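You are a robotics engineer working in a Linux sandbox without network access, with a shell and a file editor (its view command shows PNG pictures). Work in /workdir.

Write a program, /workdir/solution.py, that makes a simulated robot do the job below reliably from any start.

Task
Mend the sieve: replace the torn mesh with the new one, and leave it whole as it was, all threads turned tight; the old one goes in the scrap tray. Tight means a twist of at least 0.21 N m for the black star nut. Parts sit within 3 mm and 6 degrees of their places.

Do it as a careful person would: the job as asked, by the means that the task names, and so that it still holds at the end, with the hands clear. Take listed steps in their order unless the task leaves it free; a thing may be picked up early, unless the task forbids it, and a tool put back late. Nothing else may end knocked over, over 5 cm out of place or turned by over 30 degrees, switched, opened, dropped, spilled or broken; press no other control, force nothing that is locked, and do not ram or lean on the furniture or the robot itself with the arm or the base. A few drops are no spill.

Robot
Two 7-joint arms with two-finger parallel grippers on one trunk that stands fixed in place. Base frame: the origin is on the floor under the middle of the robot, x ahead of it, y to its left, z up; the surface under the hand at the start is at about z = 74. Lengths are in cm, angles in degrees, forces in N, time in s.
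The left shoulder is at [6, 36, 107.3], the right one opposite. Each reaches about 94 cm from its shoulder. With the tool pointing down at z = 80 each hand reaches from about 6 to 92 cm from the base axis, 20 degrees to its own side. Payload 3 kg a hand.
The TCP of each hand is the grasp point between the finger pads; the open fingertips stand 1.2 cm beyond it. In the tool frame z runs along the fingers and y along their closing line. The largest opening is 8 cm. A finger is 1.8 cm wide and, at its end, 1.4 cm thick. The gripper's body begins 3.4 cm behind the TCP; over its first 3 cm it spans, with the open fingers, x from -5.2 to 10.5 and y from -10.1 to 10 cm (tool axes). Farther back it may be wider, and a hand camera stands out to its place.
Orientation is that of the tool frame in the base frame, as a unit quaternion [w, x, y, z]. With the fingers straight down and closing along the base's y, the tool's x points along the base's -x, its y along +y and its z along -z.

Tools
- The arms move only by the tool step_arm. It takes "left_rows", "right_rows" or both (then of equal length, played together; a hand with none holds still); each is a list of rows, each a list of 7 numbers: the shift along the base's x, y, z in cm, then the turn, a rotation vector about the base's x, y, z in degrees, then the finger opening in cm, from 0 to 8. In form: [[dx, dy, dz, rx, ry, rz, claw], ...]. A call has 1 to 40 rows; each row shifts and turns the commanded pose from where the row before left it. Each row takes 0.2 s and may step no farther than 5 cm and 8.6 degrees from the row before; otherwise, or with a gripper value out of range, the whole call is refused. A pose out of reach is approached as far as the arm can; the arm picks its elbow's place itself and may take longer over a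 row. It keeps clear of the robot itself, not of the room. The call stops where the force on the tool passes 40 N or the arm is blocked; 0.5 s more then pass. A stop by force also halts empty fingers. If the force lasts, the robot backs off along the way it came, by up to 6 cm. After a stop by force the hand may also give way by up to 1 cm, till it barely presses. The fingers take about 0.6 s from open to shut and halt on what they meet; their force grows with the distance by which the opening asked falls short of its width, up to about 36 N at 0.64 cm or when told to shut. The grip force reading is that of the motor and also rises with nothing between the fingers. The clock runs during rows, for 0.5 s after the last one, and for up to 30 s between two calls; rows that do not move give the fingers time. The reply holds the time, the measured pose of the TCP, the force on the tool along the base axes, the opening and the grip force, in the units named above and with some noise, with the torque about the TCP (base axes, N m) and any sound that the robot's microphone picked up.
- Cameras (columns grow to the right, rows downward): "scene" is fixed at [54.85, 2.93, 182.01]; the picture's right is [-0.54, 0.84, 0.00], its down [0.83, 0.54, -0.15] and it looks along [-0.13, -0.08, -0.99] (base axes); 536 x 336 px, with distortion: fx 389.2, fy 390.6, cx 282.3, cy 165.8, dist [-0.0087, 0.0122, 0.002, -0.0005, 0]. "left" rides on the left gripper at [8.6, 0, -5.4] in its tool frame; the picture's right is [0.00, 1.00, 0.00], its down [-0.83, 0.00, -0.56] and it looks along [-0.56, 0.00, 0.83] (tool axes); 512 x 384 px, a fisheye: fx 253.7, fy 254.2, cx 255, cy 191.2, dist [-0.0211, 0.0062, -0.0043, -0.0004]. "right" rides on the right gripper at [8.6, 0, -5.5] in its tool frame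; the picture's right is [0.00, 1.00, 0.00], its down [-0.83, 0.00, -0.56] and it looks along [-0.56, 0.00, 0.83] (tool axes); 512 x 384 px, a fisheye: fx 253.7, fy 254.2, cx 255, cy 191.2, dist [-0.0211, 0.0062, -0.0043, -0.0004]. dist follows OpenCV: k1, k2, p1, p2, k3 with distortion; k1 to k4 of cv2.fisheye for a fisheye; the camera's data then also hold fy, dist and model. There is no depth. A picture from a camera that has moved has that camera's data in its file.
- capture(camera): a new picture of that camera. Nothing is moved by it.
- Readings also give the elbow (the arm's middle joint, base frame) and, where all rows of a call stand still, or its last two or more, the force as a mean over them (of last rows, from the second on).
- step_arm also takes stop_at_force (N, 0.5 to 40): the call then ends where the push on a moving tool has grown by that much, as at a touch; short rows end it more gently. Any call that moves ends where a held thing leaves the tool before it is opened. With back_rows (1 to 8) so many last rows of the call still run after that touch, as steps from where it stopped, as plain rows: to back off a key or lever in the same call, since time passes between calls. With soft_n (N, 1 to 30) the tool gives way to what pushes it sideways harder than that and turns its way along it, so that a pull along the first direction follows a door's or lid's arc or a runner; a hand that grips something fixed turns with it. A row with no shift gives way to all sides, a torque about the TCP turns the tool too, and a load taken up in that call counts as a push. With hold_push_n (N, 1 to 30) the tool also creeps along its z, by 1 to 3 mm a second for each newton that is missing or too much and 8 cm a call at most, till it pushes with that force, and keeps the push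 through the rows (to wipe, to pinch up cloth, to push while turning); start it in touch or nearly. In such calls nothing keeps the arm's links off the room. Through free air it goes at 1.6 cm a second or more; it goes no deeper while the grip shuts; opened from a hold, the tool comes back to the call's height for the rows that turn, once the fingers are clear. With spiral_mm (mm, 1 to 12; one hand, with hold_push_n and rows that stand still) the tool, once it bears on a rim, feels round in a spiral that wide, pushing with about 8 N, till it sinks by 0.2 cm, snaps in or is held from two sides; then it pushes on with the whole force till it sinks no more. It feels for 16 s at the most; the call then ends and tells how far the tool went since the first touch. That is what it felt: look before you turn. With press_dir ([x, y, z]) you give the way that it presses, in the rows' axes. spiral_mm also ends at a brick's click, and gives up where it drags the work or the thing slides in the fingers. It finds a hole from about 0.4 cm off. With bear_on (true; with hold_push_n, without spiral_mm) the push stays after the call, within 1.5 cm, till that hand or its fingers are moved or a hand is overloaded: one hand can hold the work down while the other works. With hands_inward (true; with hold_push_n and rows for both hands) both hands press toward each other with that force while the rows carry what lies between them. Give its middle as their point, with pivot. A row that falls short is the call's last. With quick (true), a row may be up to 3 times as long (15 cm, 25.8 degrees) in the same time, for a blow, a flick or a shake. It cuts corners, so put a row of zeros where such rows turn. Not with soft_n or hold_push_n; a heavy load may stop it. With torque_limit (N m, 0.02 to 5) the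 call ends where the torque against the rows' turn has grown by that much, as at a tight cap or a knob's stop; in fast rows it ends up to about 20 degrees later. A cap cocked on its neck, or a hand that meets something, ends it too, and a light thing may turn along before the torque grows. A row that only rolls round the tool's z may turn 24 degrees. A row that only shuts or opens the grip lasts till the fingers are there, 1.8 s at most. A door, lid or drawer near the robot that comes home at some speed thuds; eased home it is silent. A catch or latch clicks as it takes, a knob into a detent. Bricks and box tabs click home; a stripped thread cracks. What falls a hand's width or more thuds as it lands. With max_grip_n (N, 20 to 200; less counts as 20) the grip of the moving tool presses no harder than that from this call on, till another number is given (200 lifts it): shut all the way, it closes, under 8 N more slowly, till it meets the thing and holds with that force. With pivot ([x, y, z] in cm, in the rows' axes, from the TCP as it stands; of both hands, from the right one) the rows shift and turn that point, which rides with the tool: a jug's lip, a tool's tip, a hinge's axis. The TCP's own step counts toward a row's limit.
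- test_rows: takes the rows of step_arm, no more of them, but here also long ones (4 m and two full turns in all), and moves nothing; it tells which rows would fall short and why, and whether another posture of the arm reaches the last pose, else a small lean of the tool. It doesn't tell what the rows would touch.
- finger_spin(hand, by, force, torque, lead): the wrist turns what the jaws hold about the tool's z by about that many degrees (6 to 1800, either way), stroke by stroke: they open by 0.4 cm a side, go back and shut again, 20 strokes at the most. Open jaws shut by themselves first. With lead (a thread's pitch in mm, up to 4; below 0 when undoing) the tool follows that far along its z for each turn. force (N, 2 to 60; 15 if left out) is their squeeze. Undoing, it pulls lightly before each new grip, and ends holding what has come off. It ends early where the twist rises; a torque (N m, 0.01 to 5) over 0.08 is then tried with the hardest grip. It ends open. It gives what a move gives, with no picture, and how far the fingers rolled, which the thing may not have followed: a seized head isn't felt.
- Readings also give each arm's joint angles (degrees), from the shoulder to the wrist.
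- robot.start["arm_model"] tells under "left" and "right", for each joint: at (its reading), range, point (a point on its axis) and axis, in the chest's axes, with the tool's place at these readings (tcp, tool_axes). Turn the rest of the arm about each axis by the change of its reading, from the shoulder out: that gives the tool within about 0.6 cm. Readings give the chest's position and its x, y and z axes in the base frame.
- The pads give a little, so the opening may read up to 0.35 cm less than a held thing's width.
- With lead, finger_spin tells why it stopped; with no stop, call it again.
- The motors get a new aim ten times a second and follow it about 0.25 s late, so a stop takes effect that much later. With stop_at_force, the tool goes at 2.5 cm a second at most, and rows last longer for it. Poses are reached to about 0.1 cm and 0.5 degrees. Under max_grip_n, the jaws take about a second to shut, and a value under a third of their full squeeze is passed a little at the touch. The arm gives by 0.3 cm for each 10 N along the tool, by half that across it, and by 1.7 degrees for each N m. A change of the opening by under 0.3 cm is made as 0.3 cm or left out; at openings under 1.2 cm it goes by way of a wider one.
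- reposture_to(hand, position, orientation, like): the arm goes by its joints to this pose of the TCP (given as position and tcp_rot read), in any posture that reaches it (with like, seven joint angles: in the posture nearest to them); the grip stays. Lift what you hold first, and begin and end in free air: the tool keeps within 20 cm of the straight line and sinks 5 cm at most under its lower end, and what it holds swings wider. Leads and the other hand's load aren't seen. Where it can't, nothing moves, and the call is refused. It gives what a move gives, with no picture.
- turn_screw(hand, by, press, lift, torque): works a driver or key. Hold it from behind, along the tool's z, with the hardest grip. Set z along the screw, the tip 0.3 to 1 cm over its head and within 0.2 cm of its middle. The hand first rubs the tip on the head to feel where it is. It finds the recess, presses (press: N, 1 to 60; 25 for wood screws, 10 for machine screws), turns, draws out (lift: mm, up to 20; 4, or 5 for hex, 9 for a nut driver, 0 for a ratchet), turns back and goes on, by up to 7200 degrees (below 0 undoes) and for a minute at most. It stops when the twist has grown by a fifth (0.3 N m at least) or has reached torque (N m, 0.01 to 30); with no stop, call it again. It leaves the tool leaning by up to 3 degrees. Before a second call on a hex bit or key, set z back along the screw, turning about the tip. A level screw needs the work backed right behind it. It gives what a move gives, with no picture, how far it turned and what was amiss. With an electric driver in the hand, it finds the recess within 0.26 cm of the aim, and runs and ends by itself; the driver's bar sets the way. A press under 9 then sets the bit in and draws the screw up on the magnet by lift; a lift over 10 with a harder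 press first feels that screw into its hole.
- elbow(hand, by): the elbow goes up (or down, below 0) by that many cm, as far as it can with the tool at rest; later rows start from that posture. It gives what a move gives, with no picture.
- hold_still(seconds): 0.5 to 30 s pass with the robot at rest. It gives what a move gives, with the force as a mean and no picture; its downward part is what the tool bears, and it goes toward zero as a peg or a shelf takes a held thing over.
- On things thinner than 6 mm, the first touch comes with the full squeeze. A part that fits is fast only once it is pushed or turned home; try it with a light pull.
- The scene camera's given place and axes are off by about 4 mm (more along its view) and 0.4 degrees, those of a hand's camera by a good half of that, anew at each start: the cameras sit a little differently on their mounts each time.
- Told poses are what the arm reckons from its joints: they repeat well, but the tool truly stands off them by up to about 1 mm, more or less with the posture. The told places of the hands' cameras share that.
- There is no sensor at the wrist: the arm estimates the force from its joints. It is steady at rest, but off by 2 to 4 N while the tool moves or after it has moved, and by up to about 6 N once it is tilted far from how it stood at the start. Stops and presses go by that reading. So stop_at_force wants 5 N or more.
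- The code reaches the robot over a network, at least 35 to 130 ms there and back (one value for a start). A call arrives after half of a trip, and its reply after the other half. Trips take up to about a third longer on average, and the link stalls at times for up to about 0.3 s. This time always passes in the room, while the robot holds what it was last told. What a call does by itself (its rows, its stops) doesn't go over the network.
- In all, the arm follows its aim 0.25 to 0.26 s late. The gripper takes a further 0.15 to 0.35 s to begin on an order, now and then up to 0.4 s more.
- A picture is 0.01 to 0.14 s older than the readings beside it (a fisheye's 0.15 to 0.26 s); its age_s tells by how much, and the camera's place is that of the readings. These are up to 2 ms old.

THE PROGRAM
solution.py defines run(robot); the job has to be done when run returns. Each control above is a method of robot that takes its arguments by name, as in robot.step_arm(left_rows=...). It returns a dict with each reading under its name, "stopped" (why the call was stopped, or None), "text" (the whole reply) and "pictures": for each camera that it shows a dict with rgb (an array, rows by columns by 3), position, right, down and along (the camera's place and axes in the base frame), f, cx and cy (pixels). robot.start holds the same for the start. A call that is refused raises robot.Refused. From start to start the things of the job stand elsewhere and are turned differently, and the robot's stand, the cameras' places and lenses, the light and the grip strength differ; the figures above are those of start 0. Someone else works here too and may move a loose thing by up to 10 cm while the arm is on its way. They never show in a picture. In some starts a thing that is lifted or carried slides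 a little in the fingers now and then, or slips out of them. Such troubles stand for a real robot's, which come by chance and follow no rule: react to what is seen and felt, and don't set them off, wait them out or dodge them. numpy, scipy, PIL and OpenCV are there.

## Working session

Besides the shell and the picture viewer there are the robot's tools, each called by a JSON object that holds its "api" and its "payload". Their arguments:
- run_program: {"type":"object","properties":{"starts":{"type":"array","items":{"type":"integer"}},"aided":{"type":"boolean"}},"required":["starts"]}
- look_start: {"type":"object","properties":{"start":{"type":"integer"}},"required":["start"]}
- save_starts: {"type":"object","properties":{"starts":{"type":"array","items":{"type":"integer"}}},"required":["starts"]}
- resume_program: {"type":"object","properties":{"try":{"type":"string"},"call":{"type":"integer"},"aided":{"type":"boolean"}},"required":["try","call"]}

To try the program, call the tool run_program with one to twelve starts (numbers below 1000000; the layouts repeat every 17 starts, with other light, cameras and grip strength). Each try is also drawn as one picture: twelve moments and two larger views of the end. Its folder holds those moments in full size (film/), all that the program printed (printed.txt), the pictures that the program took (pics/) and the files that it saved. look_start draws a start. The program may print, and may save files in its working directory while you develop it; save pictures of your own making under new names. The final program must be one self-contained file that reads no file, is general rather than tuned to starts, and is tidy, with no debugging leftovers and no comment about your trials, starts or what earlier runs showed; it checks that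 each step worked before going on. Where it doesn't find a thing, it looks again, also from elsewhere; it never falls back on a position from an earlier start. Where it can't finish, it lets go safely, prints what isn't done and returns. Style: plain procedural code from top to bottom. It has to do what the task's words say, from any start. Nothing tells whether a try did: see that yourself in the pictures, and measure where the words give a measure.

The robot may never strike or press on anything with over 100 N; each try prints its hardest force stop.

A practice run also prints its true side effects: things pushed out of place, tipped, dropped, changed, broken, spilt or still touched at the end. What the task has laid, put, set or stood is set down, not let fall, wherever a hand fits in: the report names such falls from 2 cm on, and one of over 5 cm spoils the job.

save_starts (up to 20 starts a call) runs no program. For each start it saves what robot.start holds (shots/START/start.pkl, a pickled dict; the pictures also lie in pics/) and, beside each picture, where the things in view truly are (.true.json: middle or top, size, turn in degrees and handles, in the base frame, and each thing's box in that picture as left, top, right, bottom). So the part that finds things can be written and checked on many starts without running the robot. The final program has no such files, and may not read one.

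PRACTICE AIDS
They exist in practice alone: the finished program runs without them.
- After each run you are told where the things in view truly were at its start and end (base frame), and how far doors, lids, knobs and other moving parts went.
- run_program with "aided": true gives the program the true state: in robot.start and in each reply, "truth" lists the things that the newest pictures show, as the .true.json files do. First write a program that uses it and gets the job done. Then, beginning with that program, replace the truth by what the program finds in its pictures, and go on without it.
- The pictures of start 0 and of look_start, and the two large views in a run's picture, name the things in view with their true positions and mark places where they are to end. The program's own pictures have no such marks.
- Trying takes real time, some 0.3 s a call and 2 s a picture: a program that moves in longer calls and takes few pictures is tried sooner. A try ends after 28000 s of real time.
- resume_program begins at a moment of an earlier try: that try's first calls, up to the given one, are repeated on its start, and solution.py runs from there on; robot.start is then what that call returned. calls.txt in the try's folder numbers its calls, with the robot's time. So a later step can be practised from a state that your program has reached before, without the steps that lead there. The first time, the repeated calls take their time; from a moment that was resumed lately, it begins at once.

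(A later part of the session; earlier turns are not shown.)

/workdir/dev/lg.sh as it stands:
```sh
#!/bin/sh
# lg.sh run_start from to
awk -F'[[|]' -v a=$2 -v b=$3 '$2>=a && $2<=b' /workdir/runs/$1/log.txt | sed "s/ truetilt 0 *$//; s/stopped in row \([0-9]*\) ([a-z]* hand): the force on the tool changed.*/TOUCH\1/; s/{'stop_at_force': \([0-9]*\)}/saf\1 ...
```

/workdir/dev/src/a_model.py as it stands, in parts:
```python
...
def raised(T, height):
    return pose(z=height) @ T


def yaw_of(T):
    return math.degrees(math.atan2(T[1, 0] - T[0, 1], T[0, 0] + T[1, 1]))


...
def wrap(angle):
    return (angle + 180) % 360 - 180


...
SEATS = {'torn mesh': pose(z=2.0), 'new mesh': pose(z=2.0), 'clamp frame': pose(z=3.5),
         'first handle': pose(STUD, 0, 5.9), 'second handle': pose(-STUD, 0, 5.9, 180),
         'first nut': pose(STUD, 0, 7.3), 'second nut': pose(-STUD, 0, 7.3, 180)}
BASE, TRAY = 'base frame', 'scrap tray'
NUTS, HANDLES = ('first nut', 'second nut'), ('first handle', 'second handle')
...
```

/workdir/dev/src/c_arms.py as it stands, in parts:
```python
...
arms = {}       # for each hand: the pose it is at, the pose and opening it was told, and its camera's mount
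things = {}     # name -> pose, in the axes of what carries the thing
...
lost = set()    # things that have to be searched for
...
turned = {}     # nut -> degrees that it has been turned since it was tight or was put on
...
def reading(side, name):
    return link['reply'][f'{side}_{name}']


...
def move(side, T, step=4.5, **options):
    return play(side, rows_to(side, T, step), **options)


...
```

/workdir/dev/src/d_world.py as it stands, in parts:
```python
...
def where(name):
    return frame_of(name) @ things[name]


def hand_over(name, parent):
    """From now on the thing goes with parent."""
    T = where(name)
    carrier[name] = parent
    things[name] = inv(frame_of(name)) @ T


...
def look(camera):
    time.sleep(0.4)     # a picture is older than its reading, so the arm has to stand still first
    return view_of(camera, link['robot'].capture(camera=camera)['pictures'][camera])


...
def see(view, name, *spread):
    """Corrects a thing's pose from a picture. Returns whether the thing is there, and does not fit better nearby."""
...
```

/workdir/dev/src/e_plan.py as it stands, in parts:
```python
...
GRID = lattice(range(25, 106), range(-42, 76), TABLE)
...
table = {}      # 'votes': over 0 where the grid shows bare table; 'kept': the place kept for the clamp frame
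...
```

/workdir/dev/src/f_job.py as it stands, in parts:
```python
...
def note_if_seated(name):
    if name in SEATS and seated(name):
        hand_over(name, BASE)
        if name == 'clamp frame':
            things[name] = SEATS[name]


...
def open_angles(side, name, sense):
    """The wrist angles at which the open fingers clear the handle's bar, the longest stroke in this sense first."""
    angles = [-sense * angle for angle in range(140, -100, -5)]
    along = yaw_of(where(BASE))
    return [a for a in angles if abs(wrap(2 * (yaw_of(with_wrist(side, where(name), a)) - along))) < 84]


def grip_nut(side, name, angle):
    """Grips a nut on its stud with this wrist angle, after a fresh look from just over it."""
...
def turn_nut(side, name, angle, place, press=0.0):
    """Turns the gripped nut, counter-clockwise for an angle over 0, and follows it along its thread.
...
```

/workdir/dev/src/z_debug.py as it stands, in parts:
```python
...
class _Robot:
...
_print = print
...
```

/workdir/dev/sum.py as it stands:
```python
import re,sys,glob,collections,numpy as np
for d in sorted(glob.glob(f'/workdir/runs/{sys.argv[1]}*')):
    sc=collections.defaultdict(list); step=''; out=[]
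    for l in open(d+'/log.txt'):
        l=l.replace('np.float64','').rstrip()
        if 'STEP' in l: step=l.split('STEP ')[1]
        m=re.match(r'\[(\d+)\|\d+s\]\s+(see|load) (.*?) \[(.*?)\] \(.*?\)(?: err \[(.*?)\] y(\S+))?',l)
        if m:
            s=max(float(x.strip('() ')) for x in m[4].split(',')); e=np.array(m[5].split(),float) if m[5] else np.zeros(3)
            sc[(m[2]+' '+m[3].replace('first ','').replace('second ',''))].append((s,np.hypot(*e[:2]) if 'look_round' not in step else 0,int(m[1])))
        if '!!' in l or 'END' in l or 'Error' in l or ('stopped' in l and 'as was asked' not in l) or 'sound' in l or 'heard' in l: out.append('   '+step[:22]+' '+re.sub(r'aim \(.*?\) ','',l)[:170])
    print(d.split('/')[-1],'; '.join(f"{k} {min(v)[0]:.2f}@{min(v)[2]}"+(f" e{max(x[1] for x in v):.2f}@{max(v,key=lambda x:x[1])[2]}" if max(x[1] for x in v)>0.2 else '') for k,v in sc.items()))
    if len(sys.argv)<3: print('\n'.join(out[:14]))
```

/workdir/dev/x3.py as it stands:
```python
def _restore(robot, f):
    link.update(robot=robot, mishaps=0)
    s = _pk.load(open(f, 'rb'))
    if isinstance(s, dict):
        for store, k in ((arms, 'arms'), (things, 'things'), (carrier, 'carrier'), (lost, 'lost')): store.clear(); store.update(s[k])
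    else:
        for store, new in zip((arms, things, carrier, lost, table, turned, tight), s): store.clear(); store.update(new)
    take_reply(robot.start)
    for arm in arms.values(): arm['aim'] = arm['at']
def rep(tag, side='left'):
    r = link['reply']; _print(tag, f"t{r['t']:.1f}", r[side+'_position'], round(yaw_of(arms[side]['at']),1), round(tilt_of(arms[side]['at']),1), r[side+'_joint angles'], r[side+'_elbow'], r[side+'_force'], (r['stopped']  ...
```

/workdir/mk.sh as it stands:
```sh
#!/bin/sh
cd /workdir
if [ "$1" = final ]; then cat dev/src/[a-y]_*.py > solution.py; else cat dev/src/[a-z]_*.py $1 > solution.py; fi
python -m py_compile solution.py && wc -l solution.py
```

```bash
cd /workdir; dev/lg.sh 025_start15 96 124 200; echo;  dev/lg.sh 025_start15 252 280 200
```

```text
[96|181s] step l n4 [57.46 24.33 83.53] aim (57.43 24.33 83.54 y-57.8 t0.0) F[-1.0 -0.7 1.6] w3.98 j3 0.0 saf7 
[97|182s] step l n1 [57.46 24.32 83.55] aim (57.43 24.33 83.54 y-57.8 t0.0) F[-1.1 -0.7 1.7] w2.86 j3 0.0 
[98|184s] step l n3 [57.5 24.33 84.21] aim (57.43 24.33 84.24 y-57.8 t0.0) F[-1.3 -0.3 -1.7] w2.86 j3 0.1 
[99|184s] see base [0.77] (61.93 15.27 74.02 y116.2 t0.3) err [ 0.13 -0.01 0.02] y0.2
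[99|184s] DROP first nut 7.2 (57.48 24.31 82.69 y43.2 t0.1)
[100|186s] step l n5 [57.48 24.36 91.44] aim (57.43 24.33 91.40 y-57.8 t0.0) F[0.8 -0.8 -0.8] w2.86 j3 0.4 
[101|187s] step l n3 [57.49 24.35 91.43] aim (57.43 24.33 91.40 y-57.8 t0.0) F[0.6 -0.9 -0.5] w3.76 j3 0.4 
[102|188s] step l n1 [57.49 24.35 91.43] aim (57.43 24.33 91.40 y-57.8 t0.0) F[0.7 -0.8 -0.4] w0.0 j3 0.4 
[102|188s] !! Trying again: the first nut slipped out of the fingers
[103|190s] step l n1 [57.49 24.35 91.43] aim (57.49 24.35 91.43 y-57.5 t0.3) F[0.7 -0.9 -0.4] w0.8 j3 0.4 
[104|191s] step l n1 [56.12 26.45 92.97] aim (56.12 26.45 93.00 y-57.5 t0.0) F[1.0 -1.3 -0.7] w0.8 j3 -0.3 
[105|192s] step l n1 [56.12 26.45 92.97] aim (56.12 26.45 93.00 y-57.5 t0.0) F[0.9 -1.8 -0.5] w0.8 j3 -0.3 
[106|192s] search left first nut [0.78 0.38 0.33 0.32 0.0 0.25 0.0 0.24 0.2 0.26] 0.78 (57.45 24.36 82.05 y44.8 t1.1)
[106|192s] toppled left first nut [0.54 0.54 0.48 0.46 0.46 0.45] 0.54 (57.36 24.12 82.66 y-131.9 t95.1)
[107|196s] step l n7 [54.94 24.32 87.96] aim (54.95 24.34 88.00 y0.5 t0.0) F[1.3 0.3 1.3] w0.8 j3 -3.4 
[108|197s] step l n1 [54.9 24.32 87.98] aim (54.95 24.34 88.00 y0.5 t0.0) F[1.0 0.3 0.5] w0.8 j3 -3.4 
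[109|197s] see first nut [0.77] (57.53 24.37 81.93 y44.5 t1.0) err [ 0.13 -0.02 -0.07] y-0.5
[110|201s] step l n13 [57.53 24.34 90.51] aim (57.53 24.37 90.48 y-102.7 t0.0) F[-0.5 0.5 -0.2] w4.0 j3 8.3 
[111|202s] step l n1 [57.51 24.33 90.49] aim (57.53 24.37 90.48 y-102.7 t0.0) F[-0.6 0.4 -0.1] w4.0 j3 8.2 
[112|202s] see base [0.79] (61.89 15.29 73.98 y116.2 t0.0) err [ 0.09 -0.01 -0.02] y0.2
[112|202s] see first nut [0.7] (57.44 24.30 81.98 y46.5 t0.8) err [ 0.03 -0.09 -0.02] y1.5
[113|204s] step l n2 [57.46 24.27 85.28] aim (57.44 24.30 85.33 y-102.8 t0.0) F[-0.9 0.1 2.1] w4.0 j3 7.6 
[114|204s] see base [0.81] (61.92 15.27 74.01 y116.2 t0.0) err [ 0.12 -0.03 0.01] y0.2
[114|204s] see first nut [0.66] (57.46 24.28 82.04 y46.0 t0.7) err [ 0.05 -0.11 0.04] y1.0
[115|206s] step l n4 [57.44 24.26 83.56] aim (57.46 24.31 83.62 y-102.8 t0.0) F[0.9 -0.6 2.0] w4.0 j3 7.3 saf7 
[116|207s] step l n1 [57.43 24.27 83.57] aim (57.46 24.31 83.62 y-102.8 t0.0) F[0.8 0.1 1.6] w2.82 j3 7.3 
[117|210s] step l n10 [57.45 24.29 83.77] aim (57.51 24.36 83.68 y82.2 t0.0) F[2.8 -0.3 0.1] w2.7 j3 -26.0 
[118|214s] step l n13 [57.45 24.24 85.38] aim (57.51 24.36 85.36 y-102.7 t0.0) F[1.0 0.4 0.8] w4.01 j3 3.3 
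[119|214s] see base [0.09] (61.92 15.27 74.01 y116.2 t0.0) err [ -5.68 -10.33 0.01] y-68.8 truetilt 0 FAILED
[119|214s] !! Trying again: the base is not where it was
[120|216s] step l n1 [57.44 24.3 88.02] aim (57.45 24.27 88.00 y-102.7 t0.3) F[-0.1 -0.5 -1.1] w4.01 j3 3.5 
[121|217s] step l n3 [62.81 17.64 93.0] aim (62.78 17.62 93.00 y-110.2 t0.0) F[-0.6 0.5 0.2] w4.01 j3 6.1 
[122|218s] step l n1 [62.8 17.64 93.0] aim (62.78 17.62 93.00 y-110.2 t0.0) F[-0.8 0.6 0.2] w4.01 j3 6.2 
[123|218s] search left base [0.72 0.16 0.43 0.23] 0.72 (67.62 25.53 73.97 y-174.8 t0.0)
[124|221s] step l n9 [65.77 27.27 92.04] aim (65.76 27.20 92.00 y-41.9 t0.0) F[-0.9 -2.3 1.3] w4.01 j3 -5.4 

[252|466s] step l n5 [77.51 26.58 90.83] aim (77.47 26.53 90.86 y-32.6 t0.0) F[-1.0 0.4 -0.3] w2.74 j3 -19.2 
[253|468s] step l n3 [77.53 26.58 90.91] aim (77.47 26.53 90.86 y-32.6 t0.0) F[-1.1 0.5 0.1] w3.64 j3 -19.2 
[254|469s] step l n1 [77.53 26.57 90.9] aim (77.47 26.53 90.86 y-32.6 t0.0) F[-1.1 0.5 0.2] w0.0 j3 -19.2 
[254|469s] !! Trying again: the second nut slipped out of the fingers
[255|471s] step l n1 [77.53 26.58 90.9] aim (77.53 26.57 90.90 y-32.7 t0.3) F[-1.0 0.5 0.1] w0.8 j3 -19.2 
[256|472s] step l n1 [75.35 27.94 93.01] aim (75.42 27.90 93.00 y-32.8 t0.0) F[-0.1 -1.0 2.1] w0.8 j3 -19.9 
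[257|472s] step l n1 [75.37 27.9 92.98] aim (75.42 27.90 93.00 y-32.8 t0.0) F[-0.5 -0.4 1.2] w0.8 j3 -19.9 
[258|472s] search left second nut [0.79 0.43 0.0 0.0 0.0 0.0 0.0 0.0 0.18 0.0] 0.45 (77.43 26.56 82.16 y-60.6 t0.7)
[258|472s] search left second nut [0.65 0.66 0.56 0.41 0.51 0.54 0.27 0.59 0.61 0.0 0.45 0.28 0.3 0.0 0.0 0.0 0.0 0.0 0.36 0.35 0.0 0.0 0.0 0.0] 0.37 (77.54 26.35 82.21 y-62.7 t12.4)
[258|472s] toppled left second nut [0.51 0.51 0.49 0.48 0.48 0.48] 0.45 (77.29 26.66 84.45 y95.6 t178.5)
[259|478s] step l n12 [76.44 24.22 96.95] aim (76.52 24.26 97.00 y66.3 t0.0) F[-0.6 0.6 -1.6] w0.8 j3 -36.0 
[260|479s] step l n1 [76.48 24.24 96.98] aim (76.52 24.26 97.00 y66.3 t0.0) F[-0.5 -0.5 -1.0] w0.8 j3 -36.0 
[261|479s] search left second nut [0.71 0.37 0.0 0.0 0.0 0.0 0.0 0.0 0.0 0.0] 0.55 (77.45 26.50 82.16 y-60.6 t0.8)
[261|479s] search left second nut [0.63 0.54 0.67 0.48 0.5 0.56 0.45 0.54 0.62 0.5 0.0 0.0 0.0 0.0 0.42 0.0 0.0 0.43 0.0 0.34 0.0 0.42 0.0 0.0] 0.54 (77.32 26.67 82.25 y-59.3 t13.5)
[261|479s] toppled left second nut [0.5 0.5 0.49 0.49 0.48 0.48] 0.5 (77.39 26.36 84.55 y-13.1 t175.3)
[262|486s] step l n8 [74.97 26.11 88.09] aim (74.97 26.14 88.00 y8.2 t0.0) F[0.2 -1.2 1.4] w0.8 j3 -24.5 
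[263|486s] step l n1 [74.97 26.12 88.06] aim (74.97 26.14 88.00 y8.2 t0.0) F[0.1 -0.5 1.3] w0.8 j3 -24.5 
[264|486s] see second nut [0.81] (77.43 26.60 82.10 y-59.7 t0.6) err [-0.07 -0.01 0.1 ] y1.3
[265|493s] step l n25 [77.43 26.58 90.83] aim (77.43 26.60 90.65 y167.5 t0.0) F[-0.4 0.7 -0.3] w4.0 j3 9.4 
[266|494s] step l n1 [77.45 26.6 90.72] aim (77.43 26.60 90.65 y167.5 t0.0) F[-0.5 1.1 0.9] w4.0 j3 9.4 
[267|494s] see base [0.76] (67.39 25.40 74.00 y-173.7 t0.0) err [-0.01 -0.1 0. ] y0.3
[267|494s] see second nut [0.79] (77.43 26.50 82.04 y-60.5 t0.6) err [-0.07 -0.11 0.04] y0.5
[268|495s] step l n2 [77.5 26.55 85.42] aim (77.43 26.50 85.39 y167.4 t0.0) F[0.0 -0.7 1.0] w4.0 j3 9.2 
[269|495s] see base [0.72] (67.38 25.37 74.03 y-173.8 t0.0) err [-0.02 -0.13 0.03] y0.2
[269|495s] see second nut [0.78] (77.42 26.46 82.08 y-59.9 t0.6) err [-0.07 -0.15 0.08] y1.1
[270|498s] step l n4 [77.42 26.41 83.65] aim (77.36 26.43 83.60 y167.4 t0.0) F[-2.0 -0.9 2.0] w4.0 j3 9.1 saf7 
[271|499s] step l n1 [77.44 26.46 83.67] aim (77.36 26.43 83.60 y167.4 t0.0) F[-0.6 0.7 2.0] w2.91 j3 9.2 
[272|502s] step l n12 [77.44 26.48 83.73] aim (77.36 26.52 83.70 y87.4 t0.0) F[3.2 -2.6 -0.2] w2.74 j3 -39.7 
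[273|507s] step l n17 [77.37 26.62 85.48] aim (77.36 26.52 85.37 y167.4 t0.0) F[0.7 -0.3 -0.1] w4.01 j3 7.4 
[274|507s] see base [0.04] (67.38 25.37 74.03 y-173.8 t0.0) err [-17.72 -7.83 0.03] y-34.8 truetilt 0 FAILED
[274|507s] !! Trying again: the base is not where it was
[275|508s] step l n1 [77.34 26.6 87.98] aim (77.39 26.56 88.00 y167.5 t0.4) F[-0.7 -0.5 -1.0] w4.01 j3 7.8 
[276|510s] step l n3 [69.89 25.19 92.91] aim (69.87 25.16 93.00 y175.2 t0.0) F[0.2 -0.9 1.0] w4.01 j3 8.8 
[277|510s] step l n1 [69.86 25.15 93.01] aim (69.87 25.16 93.00 y175.2 t0.0) F[0.3 -0.9 0.3] w4.01 j3 8.9 
[278|510s] search left base [0.24 0.19 0.22 0.2] 0.24 (63.96 45.61 73.89 y-8.9 t0.2)
[279|516s] step l n18 [65.54 26.94 97.03] aim (65.49 27.01 97.00 y-40.8 t0.0) F[1.1 -1.6 -0.4] w4.01 j3 -12.7 
[280|517s] step l n1 [65.52 26.94 97.02] aim (65.49 27.01 97.00 y-40.8 t0.0) F[0.9 -1.4 0.0] w4.01 j3 -12.7 
```

```bash
cd /workdir; dev/lg.sh 025_start15 124 185 200 | grep -E 'see base|see first|!!|n(9|1[0-9]) .*w2' | cut -c1-150; echo;  dev/lg.sh 025_start7 96 200 200 | grep -E 'see first|!!|n([89]|1[0-9]) .*w(2|0)' | cut -c1-150
```

```text
[126|222s] see base [0.85] (67.62 25.52 73.99 y-174.8 t0.0) err [ 0.02 -0.08 -0.01] y0.2
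[129|228s] see base [0.89] (67.64 25.53 73.97 y-174.9 t0.0) err [ 0.04 -0.07 -0.03] y0.1
[129|228s] see first nut [0.88] (57.53 24.61 82.02 y-45.3 t0.1) err [ 0.03 -0.09 0.02] y-0.3
[131|230s] see base [0.84] (67.63 25.52 74.00 y-174.8 t0.0) err [ 0.03 -0.08 0. ] y0.2
[131|230s] see first nut [0.75] (57.53 24.59 82.08 y-45.8 t0.1) err [ 0.03 -0.11 0.08] y-0.8
[134|236s] step l n12 [57.49 24.66 83.69] aim (57.55 24.65 83.76 y82.5 t0.0) F[-0.1 0.1 0.1] w2.86 j3 -36.0 
[136|241s] see base [0.84] (67.59 25.52 74.00 y-174.7 t0.0) err [-0.01 -0.08 -0. ] y0.3
[136|241s] see first nut [0.74] (57.47 24.54 82.05 y-123.6 t0.0) err [-0.03 -0.06 0.05] y1.4
[139|247s] step l n12 [57.54 24.61 83.65] aim (57.59 24.59 83.70 y82.5 t0.0) F[-1.6 0.6 -0.1] w2.92 j3 -42.1 
[141|252s] see base [0.82] (67.58 25.46 74.01 y-174.4 t0.0) err [-0.02 -0.04 0.01] y0.6
[141|252s] see first nut [0.79] (57.50 24.45 82.06 y155.4 t0.1) err [ 0. -0.15 0.06] y-0.6
[144|259s] step l n12 [57.54 24.57 83.75] aim (57.55 24.58 83.73 y82.4 t0.0) F[0.0 -0.3 0.5] w2.89 j3 -46.6 
[146|263s] see base [0.83] (67.59 25.46 74.03 y-174.6 t0.0) err [-0.01 -0.04 0.03] y0.4
[146|263s] see first nut [0.77] (57.52 24.51 82.07 y74.4 t0.0) err [ 0.02 -0.09 0.07] y-0.6
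[149|270s] step l n12 [57.48 24.58 83.63] aim (57.54 24.58 83.67 y82.4 t0.0) F[0.8 -0.6 0.2] w2.77 j3 -51.5 
[151|275s] see base [0.84] (67.57 25.46 74.00 y-174.5 t0.0) err [-0.03 -0.04 0. ] y0.5
[151|275s] see first nut [0.79] (57.47 24.45 82.06 y-2.9 t0.0) err [-0.03 -0.15 0.06] y1.1
[154|282s] step l n12 [57.46 24.62 83.73] aim (57.47 24.60 83.73 y82.4 t0.0) F[-2.2 -1.4 0.5] w2.79 j3 -54.7 
[156|286s] see base [0.83] (67.48 25.46 74.00 y-174.4 t0.0) err [-0.02 -0.04 -0. ] y0.6
[156|286s] see first nut [0.78] (57.41 24.47 82.04 y-84.0 t0.0) err [ 0.01 -0.13 0.04] y0.0
[159|292s] step l n12 [57.44 24.54 83.66] aim (57.45 24.53 83.61 y82.4 t0.0) F[-0.3 -0.5 -0.2] w2.89 j3 -57.0 
[161|297s] see base [0.83] (67.47 25.43 74.01 y-174.3 t0.0) err [-0.03 -0.07 0.01] y0.7
[161|297s] see first nut [0.73] (57.40 24.42 82.05 y-165.9 t0.0) err [ 0. -0.08 0.05] y0.1
[164|303s] step l n12 [57.43 24.62 83.77] aim (57.51 24.58 83.67 y82.3 t0.0) F[-2.7 -1.4 0.0] w2.92 j3 -60.0 
[166|308s] see base [0.83] (67.48 25.50 74.00 y-174.5 t0.0) err [-0.02 0. -0. ] y0.5
[166|308s] see first nut [0.8] (57.41 24.53 82.04 y115.2 t0.0) err [ 0.01 -0.07 0.04] y0.2
[169|315s] step l n12 [57.46 24.46 83.73] aim (57.54 24.51 83.63 y82.4 t0.0) F[-0.7 1.0 -0.3] w2.86 j3 -61.7 
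[171|320s] see base [0.83] (67.49 25.46 74.01 y-174.2 t0.0) err [-0.01 -0.04 0.01] y-0.2
[171|320s] see first nut [0.77] (57.44 24.44 82.07 y34.6 t0.0) err [-0.06 -0.06 0.07] y-0.4
[181|335s] see base [0.78] (67.54 25.54 73.99 y-174.5 t0.0) err [ 0.04 0.04 -0.01] y0.5
[181|335s] see first nut [0.71] (57.52 24.59 82.01 y68.4 t0.1) err [ 0.02 -0.01 0.01] y0.4
[183|336s] see base [0.83] (67.56 25.53 73.99 y-174.6 t0.0) err [ 0.06 0.03 -0.01] y0.4
[183|336s] see first nut [0.71] (57.54 24.59 82.02 y68.2 t0.1) err [ 0.05 -0.01 0.02] y0.2

[104|181s] see first nut [0.85] (54.38 23.07 82.04 y-58.9 t0.0) err [-0.12 -0.03 0.04] y0.1
[106|182s] see first nut [0.6] (54.37 23.07 82.07 y-59.9 t0.0) err [-0.13 -0.03 0.07] y-0.9
[109|188s] step l n12 [54.46 23.16 83.76] aim (54.47 23.15 83.70 y80.0 t0.0) F[1.0 -0.8 0.8] w0.0 j3 -54.5 stopped in row 12 (left hand): the held thi
[109|188s] !! Trying again: stopped in row 12 (left hand): the held thing left the tool; the commanded pose is now the measured one
[113|195s] !! Trying again: the base is not where it was
[123|207s] see first nut [0.83] (56.47 24.81 82.00 y-132.1 t0.0) err [-0.13 0.01 0. ] y-3.1
[125|208s] see first nut [0.67] (56.46 24.79 82.08 y-128.3 t0.1) err [-0.13 -0.01 0.08] y0.7
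[128|214s] step l n12 [56.49 24.72 83.79] aim (56.56 24.81 83.67 y82.5 t0.0) F[0.5 -1.5 0.7] w0.0 j3 -49.4 stopped in row 10 (left hand): the held thi
[128|214s] !! Trying again: stopped in row 10 (left hand): the held thing left the tool; the commanded pose is now the measured one
[132|220s] !! Trying again: the base is not where it was
[142|233s] see first nut [0.82] (58.91 24.74 82.01 y92.9 t0.0) err [-0.09 -0.06 0.01] y-3.1
[144|234s] see first nut [0.64] (58.89 24.73 82.08 y95.5 t0.1) err [-0.11 -0.07 0.08] y-0.5
[147|241s] step l n12 [58.89 24.75 83.73] aim (58.97 24.68 83.65 y83.0 t0.0) F[1.7 2.0 0.3] w2.73 j3 -63.2 
[149|245s] see first nut [0.64] (58.82 24.63 82.04 y14.6 t0.0) err [-0.08 -0.07 0.04] y-1.4
[152|252s] step l n12 [58.93 24.75 83.76] aim (58.94 24.67 83.63 y82.8 t0.0) F[-0.9 1.6 0.5] w2.83 j3 -64.0 
[154|256s] see first nut [0.68] (58.78 24.60 82.04 y-62.9 t0.0) err [-0.12 0. 0.04] y2.1
[157|263s] step l n12 [58.92 24.74 83.69] aim (58.94 24.73 83.61 y82.8 t0.0) F[-1.2 1.1 1.2] w2.9 j3 -64.6 
[159|267s] see first nut [0.68] (58.77 24.62 82.06 y-143.6 t0.1) err [-0.13 -0.08 0.06] y0.4
[162|273s] step l n12 [58.89 24.66 83.8] aim (58.91 24.71 83.72 y82.8 t0.0) F[-1.2 1.8 0.6] w2.87 j3 -65.4 
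[164|278s] see first nut [0.65] (58.77 24.58 82.02 y134.9 t0.0) err [-0.13 -0.02 0.02] y-1.1
[167|284s] step l n12 [58.93 24.78 83.72] aim (58.97 24.79 83.69 y82.8 t0.0) F[1.2 0.9 -1.0] w2.73 j3 -66.0 
[169|289s] see first nut [0.72] (58.78 24.65 82.02 y59.8 t0.1) err [-0.12 -0.05 0.02] y0.8
[172|296s] step l n12 [58.91 24.77 83.66] aim (58.96 24.76 83.67 y82.9 t0.0) F[0.5 0.5 -0.9] w2.83 j3 -66.2 
[174|300s] see first nut [0.71] (58.80 24.68 82.06 y-20.9 t0.1) err [-0.1 -0.01 0.06] y1.1
[177|306s] step l n10 [58.91 24.8 83.62] aim (58.95 24.81 83.64 y-62.6 t0.0) F[0.9 -0.2 -0.5] w2.9 j3 -48.9 
[184|315s] see first nut [0.63] (58.94 24.80 82.04 y113.8 t0.0) err [ 0.04 -0.1 0.04] y0.8
[186|317s] see first nut [0.61] (58.95 24.79 82.04 y112.9 t0.1) err [ 0.05 -0.11 0.04] y-0.1
[192|326s] step l n8 [47.06 5.97 85.9] aim (47.04 6.02 86.01 y-27.1 t0.3) F[2.1 1.0 -0.3] w2.9 j3 7.0 
[199|332s] see first nut [0.68] (46.96 6.02 74.00 y114.8 t0.2) err [ 0.06 -0.08 -0. ] y0.8
```

```bash
cd /workdir; cp dev/x3.py dev/x6.py; cat >> dev/x6.py <<'E'
def run(robot):
    robot = _Robot(robot); _restore(robot, '/workdir/runs/025_start15/s0264.pkl')
    table['votes'] = np.ones(len(GRID)); turned.update(dict.fromkeys(NUTS, 0))
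    name = 'second nut'; side = 'left'; lost.clear(); see(look(side), name, 0.5, 0.3, 2); note_if_seated(name)
    def lift(h=0.7):
        before = where(BASE); hand_over(name, side)
        move(side, raised(arms[side]['aim'], h), 0.25); v = look(side); see(v, BASE, 0.2, 0.25, 1.5)
        _print('lift', (where(BASE) @ SEATS[name])[2, 3] - (before @ SEATS[name])[2, 3], reading(side, 'force'), reading(side, 'wrist_torque'))
        things[BASE] = before; move(side, raised(arms[side]['aim'], -h), 0.25); hand_over(name, BASE)
    def turn(a):
        y = yaw_of(where(BASE)); turn_nut(side, name, a, where(name)); see(look(side), BASE, 1.0)
        _print('turn', a, 'sieve', round(wrap(yaw_of(where(BASE)) - y), 1), reading(side, 'force'), reading(side, 'wrist_torque'), reading(side, 'gripper_width'))
    grip_nut(side, name, min(open_angles(side, name, 1), key=abs))
    lift()
    for a in (10, 10, 10, 10, 10, 10): turn(a)
    lift()
    for a in (-10, -10, -10, -10, -10, -10): turn(a)
    lift()
E
./mk.sh dev/x6.py; sed -n 262,266p runs/025_start15/calls.txt | cut -c1-150
```

```text
1650 solution.py
262 485.7 s step_arm
263 486.5 s step_arm
264 487.1 s capture
265 492.8 s step_arm
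266 493.6 s step_arm
```

{"api": "resume_program", "payload": {"try": "025_start15", "call": 264, "aided": true}}

```text
start 15: the program ran to its end; ended at 528 s after 41 calls; force stops 0; side effects: sieve nut1 is still touched; picture: runs/026_start15/film.png
truly, at the start (base frame, cm): sieve base frame middle [61.7, 15.3, 78.6], turned -64.0 degrees; new mesh middle [72.6, 46.5, 76.4], turned 61.0 degrees; sieve clamp frame middle [61.7, 15.3, 78.9], turned -64.0 degrees; green sieve handle middle [56.6, 25.8, 81.3], turned 116.0 degrees; green sieve handle middle [66.8, 4.8, 81.3], turned -64.0 degrees; black star nut middle [57.3, 24.4, 82.1], turned -64.0 degrees; black star nut middle [66.1, 6.2, 82.1], turned -64.0 degrees; torn mesh middle [61.7, 15.3, 77.5], turned -64.0 degrees; scrap tray top [63.7, -13.5, 74.4], turned -94.0 degrees; scrap tray middle [63.7, -13.5, 75.7], turned -94.0 degrees
truly, at the end (base frame, cm): sieve base frame middle [73.3, 17.5, 78.6], turned 66.0 degrees; new mesh middle [72.6, 46.5, 76.4], turned 61.0 degrees; sieve clamp frame middle [73.3, 17.5, 78.9], turned 66.0 degrees; green sieve handle middle [68.4, 6.7, 81.3], turned -115.0 degrees; green sieve handle middle [78.1, 28.2, 81.3], turned 67.0 degrees; black star nut middle [48.0, 4.0, 74.8], turned 126.0 degrees; black star nut middle [77.4, 26.7, 82.8], turned -56.0 degrees; torn mesh middle [73.3, 17.5, 77.5], turned 65.0 degrees; scrap tray top [63.7, -13.5, 74.4], turned -94.0 degrees; mesh board middle [64.0, 52.9, 75.1], turned -98.0 degrees; scrap tray middle [63.7, -13.5, 75.7], turned -94.0 degrees
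lift 0.011112421080312629 [-0.5, -0.3, -1.5] [0.01, -0.01, -0.06]
turn 10 sieve 9.0 [-1.3, 1.4, 2.7] [-0.09, -0.07, -0.2] 2.77
turn 10 sieve 9.7 [-1.7, 0.7, 1.4] [-0.26, -0.29, -0.36] 2.77
turn 10 sieve 10.0 [-1.7, 0.2, -0.1] [-0.36, 0.04, -0.25] 2.77
turn 10 sieve 10.5 [-0.5, 0.9, -0.5] [-0.24, -0.24, -0.2] 2.77
turn 10 sieve 10.0 [-3.2, -0.4, 2.6] [-0.3, -0.19, -0.13] 2.75
turn 10 sieve 10.1 [-2.7, 0.0, 2.4] [-0.26, -0.17, -0.15] 2.75
lift 0.02582952497795077 [0.0, -0.7, -1.0] [0.01, -0.03, -0.07]
turn -10 sieve 0.1 [-1.3, -0.7, 4.2] [0.02, -0.24, 0.1] 2.74
turn -10 sieve -0.0 [-0.1, 0.3, 4.4] [-0.07, 0.04, 0.13] 2.74
turn -10 sieve 0.1 [-0.7, 0.1, 3.6] [-0.04, -0.02, 0.11] 2.72
turn -10 sieve 0.2 [-0.6, 0.1, 4.4] [-0.06, -0.08, 0.17] 2.72
turn -10 sieve -0.1 [0.3, -0.4, 2.6] [0.03, 0.07, 0.06] 2.72
turn -10 sieve 0.1 [0.0, -0.9, 1.2] [-0.08, -0.07, 0.06] 2.72
lift 0.3998676228474096 [-0.6, -1.0, -6.9] [0.6, -0.07, -0.01]
```

```bash
cd /workdir; dev/lg.sh 025_start10 233 252 180; cat dev/show.py; python dev/show.py 025_start10:241 025_start10:250 2>&1 | tail -3; ls runs/025_start10/s02[45]*
```

```text
[233|384s] step l n1 [48.8 3.67 82.01] aim (48.90 3.58 82.08 y-83.0 t7.4) F[-0.6 -0.9 -0.5] w4.93 j3 -18.4 
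[234|384s] step l n1 [48.89 3.84 82.33] aim (48.92 3.82 82.44 y-83.3 t0.1) F[0.7 -0.6 0.0] w4.93 j3 -13.4 
[234|384s] DROP second handle 6.4 (48.91 4.12 80.40 y-83.5 t0.3)
[235|386s] step l n5 [48.82 3.92 88.76] aim (48.92 3.82 88.87 y-83.3 t0.1) F[1.1 0.1 -0.4] w4.93 j3 -15.5 
[236|388s] step l n3 [48.84 3.91 88.78] aim (48.92 3.82 88.86 y-83.3 t0.1) F[1.0 0.2 0.1] w5.83 j3 -15.5 
[237|389s] step l n1 [48.84 3.91 88.78] aim (48.92 3.82 88.86 y-83.3 t0.1) F[1.0 0.0 -0.2] w0.0 j3 -15.5 
[237|389s] !! Trying again: the second handle slipped out of the fingers
[238|390s] step l n1 [48.84 3.91 88.78] aim (48.84 3.91 88.78 y-83.2 t0.4) F[1.1 0.0 0.1] w0.81 j3 -15.5 
[239|391s] step l n2 [48.63 6.72 93.06] aim (48.55 6.68 93.00 y-82.9 t0.0) F[0.3 0.2 -0.3] w0.81 j3 -17.3 
[240|392s] step l n1 [48.61 6.71 93.03] aim (48.55 6.68 93.00 y-82.9 t0.0) F[-0.5 0.2 0.0] w0.81 j3 -17.2 
[241|392s] search left second handle [0.48 0.4 0.52 0.59 0.49 0.54 0.58 0.34 0.64 0.35] 0.24 (49.30 12.88 83.71 y-173.0 t2.3)
[241|392s] search left second handle [0.57 0.56 0.32 0.54 0.42 0.27 0.07 0.0 0.3 0.33 0.89 0.46 0.48 0.6 0.42 0.66 0.41 0.42 0.45 0.43 0.58 0.58 0.63 0.0] 0.57 (52.41 0.17 75.35 y-
[241|392s] toppled left second handle [0.62 0.61 0.49 0.48 0.48 0.47] 0.61 (53.37 0.51 75.67 y45.9 t140.9)
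[242|404s] step l n7 [51.16 1.54 88.09] aim (51.11 1.58 88.00 y-25.2 t0.0) F[1.0 -0.4 -1.9] w0.81 j3 -22.3 
[243|405s] step l n1 [51.15 1.56 88.06] aim (51.11 1.58 88.00 y-25.2 t0.0) F[0.2 0.1 -0.6] w0.81 j3 -22.3 
[244|405s] see second handle [0.37] (53.37 0.51 75.67 y45.9 t140.9) err [ 0.39 -1.47 0.67] y38.9 truetilt 164 FAILED
[245|408s] step l n6 [46.53 3.2 97.04] aim (46.55 3.24 97.00 y22.5 t0.0) F[-0.3 0.2 -0.2] w0.81 j3 -29.9 
[246|408s] step l n1 [46.56 3.2 97.05] aim (46.55 3.24 97.00 y22.5 t0.0) F[-0.3 0.1 -0.2] w0.81 j3 -29.9 
[247|408s] search left second handle [0.72 0.64 0.56 0.7 0.49 0.39 0.53 0.46 0.66 0.32] 0.72 (50.22 -0.12 74.61 y7.4 t6.6)
[247|408s] search left second handle [0.72 0.85 0.61 0.55 0.53 0.62 0.57 0.35 0.7 0.4 0.38 0.44 0.48 0.31 0.46 0.59 0.58 0.46 0.29 0.32 0.55 0.5 0.5 0.56] 0.85 (50.99 -0.03 73.96 y
[247|408s] toppled left second handle [0.81 0.77 0.72 0.68 0.65 0.64] 0.81 (49.95 -0.17 76.21 y-154.2 t173.6)
[248|426s] step l n8 [49.07 1.41 88.1] aim (49.00 1.48 88.00 y-37.3 t0.0) F[-0.9 0.7 -0.8] w0.81 j3 -21.9 
[249|427s] step l n1 [49.06 1.43 88.1] aim (49.00 1.48 88.00 y-37.3 t0.0) F[-0.8 0.8 -1.1] w0.81 j3 -22.0 
[250|427s] search left second handle [0.0 0.31 0.38 0.43 0.31 0.8 0.25 0.16 0.61 0.41] 0.42 (47.83 2.90 81.91 y97.3 t5.6)
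[250|427s] see second handle [0.52] (50.99 -0.22 73.90 y9.7 t28.2) err [-0.27 -0.18 0.99] y2.7 truetilt 164 
[250|427s] !! Stopped as the second handle lies where it cannot be gripped. Not done: take the second handle off; take the clamp off; put the torn mesh in the scrap tray; put the n
[251|430s] step l n2 [49.01 1.45 93.01] aim (49.02 1.49 93.00 y-37.0 t0.3) F[0.3 0.6 -0.2] w0.81 j3 -23.2 
[252|432s] repo l n0 [31.0 31.93 120.01] aim (49.02 1.49 93.00 y-37.0 t0.3) F[0.7 0.5 -0.1] w0.81 j3 0.3 
exec(open('/workdir/dev/lib.py').read())
ims=[]
for a in sys.argv[1:]:
    d,n=a.split(':'); v=load_pic('/workdir/runs/'+d,int(n))
    ims.append(draw(v['rgb'],v,[(SHAPES[KIND[k]],where(k)) for k in things if k not in lost],1.5)); cv2.putText(ims[-1],a,(5,20),0,.6,(0,255,255),2)
montage(ims,2,'/workdir/view/a.png')
runs/025_start10/s0241.pkl
runs/025_start10/s0244.pkl
runs/025_start10/s0247.pkl
runs/025_start10/s0250.pkl
```

```bash
cd /workdir; python dev/show.py 025_start10:241 025_start10:244 025_start10:247 025_start10:250
```

```text
(no output)
```

View /workdir/view/a.png

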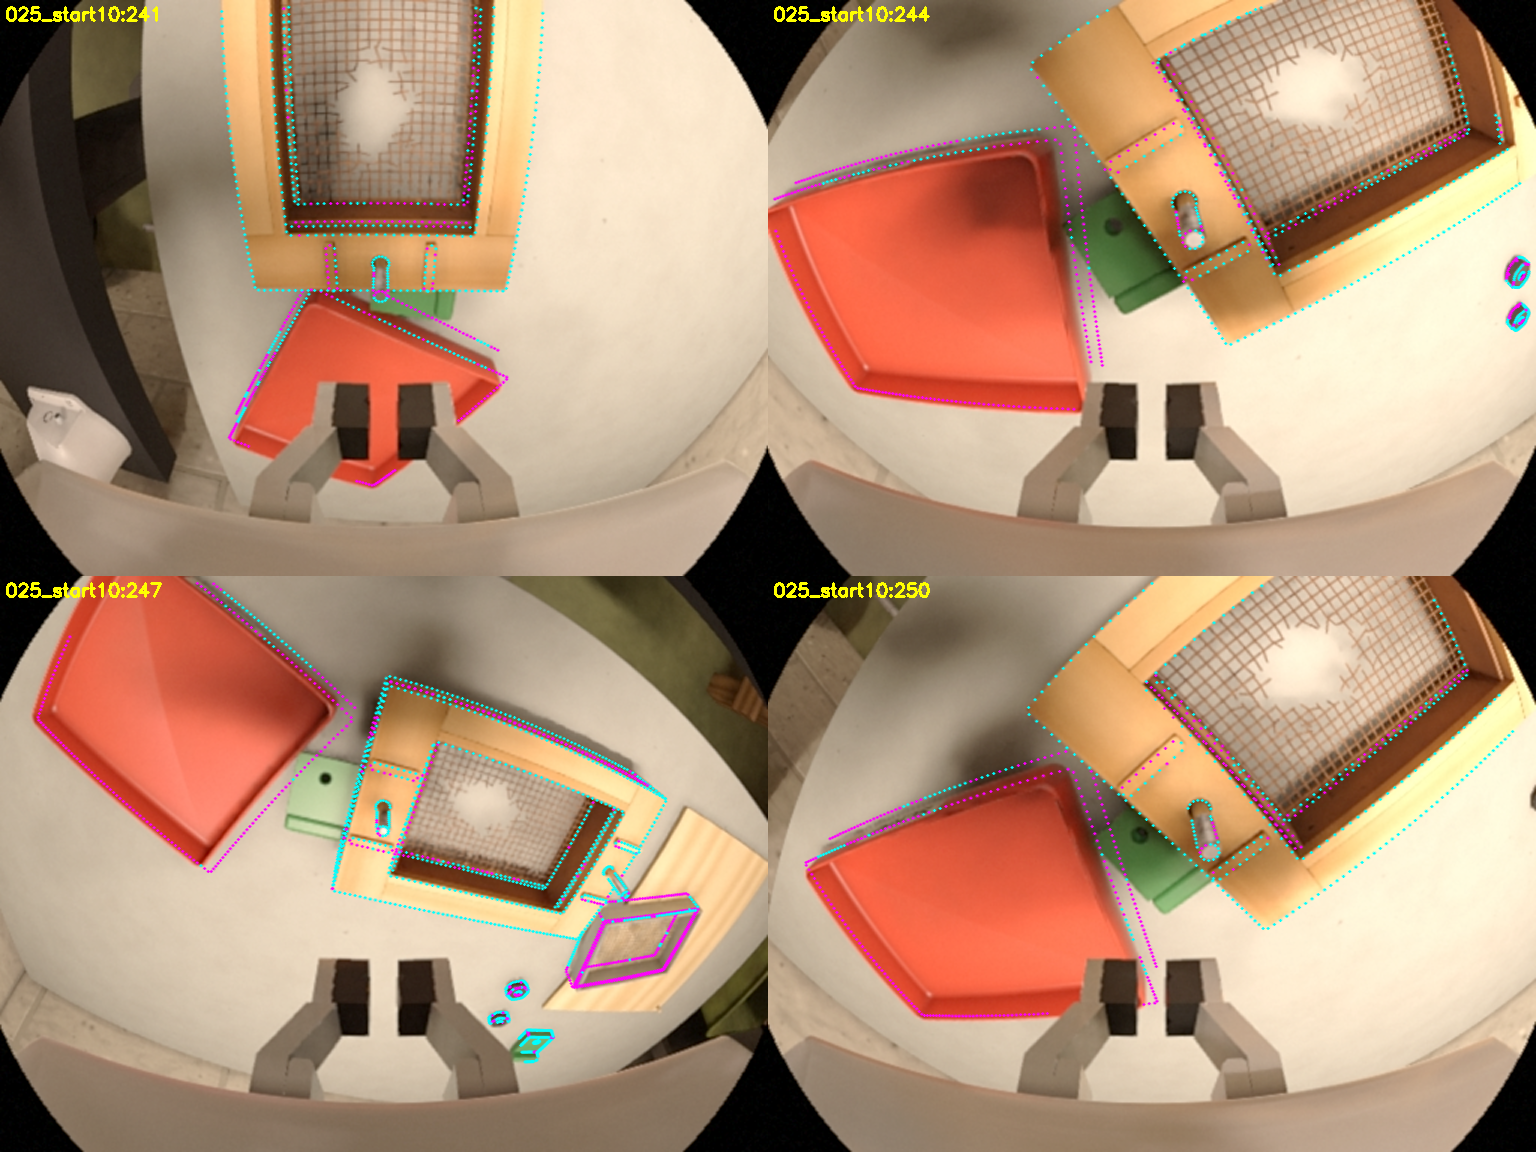

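```bash
cd /workdir; for s in 6 0 4 12 10; do echo "== $s"; awk '/DROP/{print; f=1} f&&/see (first|second)/{print; f=0}' runs/025_start$s/log.txt | sed 's/  */ /g' | cut -c1-150; done; dev/lg.sh 025_start7 296 312 170; python dev/sum.py 025 q
```

```text
== 6
[186|329s] DROP first handle 5.2 (51.47 25.32 80.37 y119.3 t0.1)
[197|345s] see first handle [0.89] (51.49 25.35 80.07 y119.4 t6.3) err [ 0.12 0.07 -0.02] y0.4 truetilt 6 
[364|551s] DROP first nut 6.1 (38.95 6.03 74.04 y35.4 t0.1)
[375|567s] see first nut [0.78] (38.94 6.12 74.20 y34.1 t0.5) err [0.14 0.02 0.2 ] y0.1 truetilt 0 
== 0
[323|493s] DROP first handle 8.8 (42.98 19.02 74.05 y-179.9 t1.1)
[334|510s] see first handle [0.84] (43.04 18.94 73.81 y-180.0 t1.0) err [ 0.12 -0.15 -0.22] y0.0 truetilt 0 
[527|753s] DROP second nut 5.0 (43.01 -2.99 74.02 y-151.5 t0.1)
[538|768s] see second nut [0.77] (43.00 -2.89 74.09 y-151.3 t0.7) err [ 0.11 -0. 0.09] y-0.3 truetilt 0 
== 4
[196|342s] DROP first handle 7.1 (54.11 15.86 80.47 y91.2 t0.2)
[206|357s] see first handle [0.91] (60.85 27.55 75.10 y-121.2 t11.8) err [-0.05 -0.08 0.01] y0.8 truetilt 13 
[231|392s] DROP second handle 8.9 (54.51 -4.29 80.48 y-88.7 t0.1)
[241|411s] see second handle [0.84] (54.56 -4.23 80.14 y-85.8 t7.9) err [-0.02 -0.01 0.01] y0.2 truetilt 9 
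[381|580s] DROP second handle 6.3 (72.92 63.98 73.98 y4.1 t0.7)
[392|596s] see second handle [0.83] (72.89 63.90 73.98 y4.2 t1.3) err [-0.04 -0.08 0.02] y0.2 truetilt 0 
[419|634s] DROP first nut 8.4 (54.93 63.07 74.09 y26.1 t0.3)
[430|648s] see first nut [0.51] (54.35 62.84 75.20 y27.3 t0.4) err [-0.55 -0.26 1.2 ] y0.3 truetilt 0 
== 12
[338|506s] DROP first nut 6.8 (44.17 -14.88 74.03 y44.6 t0.2)
[349|521s] see first nut [0.74] (44.16 -14.84 74.06 y44.4 t0.3) err [-0.04 -0.04 0.06] y-0.6 truetilt 0 
[496|702s] DROP second nut 8.2 (43.97 -23.08 74.02 y-136.9 t0.2)
[507|717s] see second nut [0.74] (44.01 -22.95 74.09 y-136.9 t0.5) err [0.02 0.05 0.09] y0.1 truetilt 0 
== 10
[198|336s] DROP first handle 7.2 (46.30 24.24 80.41 y96.8 t0.4)
[208|351s] see first handle [0.84] (46.46 24.15 80.20 y98.3 t9.6) err [0.09 0.05 0.01] y0.3 truetilt 9 
[234|384s] DROP second handle 6.4 (48.91 4.12 80.40 y-83.5 t0.3)
[244|405s] see second handle [0.37] (53.37 0.51 75.67 y45.9 t140.9) err [ 0.39 -1.47 0.67] y38.9 truetilt 164 FAILED
[296|525s] step r n1 [58.68 15.39 96.04] aim (58.65 15.29 96.00 y-155.2 t0.0) F[0.0 1.1 0.1] w8.01 j3 37.5 
[297|525s] see base [0.81] (68.56 26.74 73.58 y-170.2 t0.3) err [-0.22 0.15 -0.42] y-0.2
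[298|533s] step r n33 [46.4 6.49 88.14] aim (46.38 6.40 88.00 y-33.9 t31.0) F[2.0 0.8 -0.5] w3.99 j3 -41.0 
[299|534s] step r n2 [46.5 6.42 83.33] aim (46.38 6.40 83.32 y-33.9 t31.0) F[1.8 1.5 2.0] w3.99 j3 -38.2 
[300|534s] see second nut [0.47] (46.81 6.10 76.44 y77.8 t176.0) err [-0.14 0.03 0.85] y23.8 truetilt 0 FAILED
[300|534s] !! Trying again: the second nut is not where it was
[301|535s] step r n2 [46.5 6.45 88.05] aim (46.43 6.45 88.00 y-33.7 t31.0) F[1.1 0.3 2.1] w3.99 j3 -40.6 
[302|536s] step r n2 [46.48 6.4 93.06] aim (46.43 6.45 93.00 y-33.7 t31.0) F[2.1 1.7 0.2] w3.99 j3 -42.7 
[303|540s] repo r n0 [38.59 -26.79 116.81] aim (46.43 6.45 93.00 y-33.7 t31.0) F[3.9 1.8 2.3] w3.99 j3 -6.2 stopped (right hand): the arm was blocked; the commanded pose 
[304|541s] step r n3 [36.09 -28.57 117.89] aim (31.00 -32.00 120.00 y0.0 t0.0) F[2.6 0.6 1.4] w3.99 j3 -6.5 stopped in row 3 (right hand): the arm was blocked; the comman
[304|541s] !! Trying again: stopped in row 3 (right hand): the arm was blocked; the commanded pose is now the measured one
[305|542s] repo r n0 [30.97 -31.99 119.96] aim (36.09 -28.57 117.89 y-5.3 t1.0) F[1.6 1.4 0.8] w3.99 j3 0.2 
[306|543s] step r n1 [30.97 -31.99 119.96] aim (31.00 -32.00 120.00 y0.0 t0.0) F[2.3 1.2 0.9] w3.99 j3 0.1 
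[307|545s] repo l n0 [44.54 7.19 92.97] aim (31.07 31.93 119.96 y-0.2 t0.5) F[1.8 -1.0 1.2] w0.8 j3 3.0 
[308|546s] step l n1 [44.63 7.35 92.98] aim (44.59 7.25 93.00 y-27.2 t0.0) F[1.1 -1.0 1.3] w0.8 j3 2.9 
[309|547s] step l n1 [44.62 7.34 92.98] aim (44.59 7.25 93.00 y-27.2 t0.0) F[1.2 -1.0 1.3] w0.8 j3 2.9 
[310|547s] search left second nut [0.28 0.23 0.0 0.2 0.0 0.0 0.0 0.16 0.35 0.0] 0.27 (54.56 -11.24 74.95 y93.4 t2.5)
[310|547s] search left second nut [0.39 0.3 0.28 0.3 0.41 0.25 0.38 0.27 0.29 0.23 0.25 0.39 0.3 0.23 0.22 0.19 0.22 0.14 0.0 0.0 0.0 0.0 0.0 0.22] 0.41 (44.73 7.03 78.15
[310|547s] toppled left second nut [0.48 0.46 0.45 0.44 0.36 0.35] 0.34 (28.96 6.45 75.73 y144.0 t93.8)
[311|556s] step l n20 [49.22 5.7 97.07] aim (49.27 5.65 97.00 y169.6 t0.0) F[0.4 0.5 -0.1] w0.8 j3 8.1 
[312|557s] step l n1 [49.21 5.69 97.05] aim (49.27 5.65 97.00 y169.6 t0.0) F[0.2 0.4 -0.2] w0.8 j3 8.1 
025_start0 see base frame 0.57@476 e0.42@478; see nut 0.41@38 e0.20@604; load nut 0.69@549 e0.24@86; see handle 0.68@686; load handle 0.73@210; see clamp frame 0.80@686; load clamp frame 0.86@227; see torn mesh 0.77@236; see scrap tray 0.97@244; load torn mesh 0.78@246; see new mesh 0.66@257; load new mesh 0.70@284
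025_start10 see base frame 0.72@195; see nut 0.47@41; load nut 0.79@98; see handle 0.37@244 e1.52@244; load handle 0.90@220
025_start12 see base frame 0.60@623 e0.35@629; see nut 0.54@36; load nut 0.70@366 e0.20@96; see handle 0.79@206; load handle 0.83@201; see clamp frame 0.79@683; load clamp frame 0.89@283; see torn mesh 0.75@229; see scrap tray 0.98@235 e0.56@235; load torn mesh 0.80@237; see new mesh 0.71@248; load new mesh 0.70@257
025_start13 see base frame 0.08@94 e21.42@94; see nut 0.53@33
025_start15 see base frame 0.00@341 e19.37@274; see nut 0.52@43; load nut 0.83@191
025_start4 see base frame 0.62@691 e0.27@735; see nut 0.51@430 e0.61@430; load nut 0.74@448; see handle 0.11@347 e8.62@347; load handle 0.79@253; see clamp frame 0.80@747; load clamp frame 0.92@270; see torn mesh 0.80@281; see scrap tray 0.94@287 e0.70@287; load torn mesh 0.82@289; see new mesh 0.69@300; load new mesh 0.70@309
025_start6 see base frame 0.69@663 e0.23@641; see nut 0.59@41; load nut 0.74@546; see handle 0.84@710; load handle 0.85@348; see clamp frame 0.79@710; load clamp frame 0.90@309; see torn mesh 0.77@255 e0.26@253; see scrap tray 1.00@261; load torn mesh 0.83@263; see new mesh 0.72@272; load new mesh 0.71@280
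025_start7 see base frame 0.07@94 e7.80@94; see nut 0.00@275 e2.76@275; load nut 0.73@194
```

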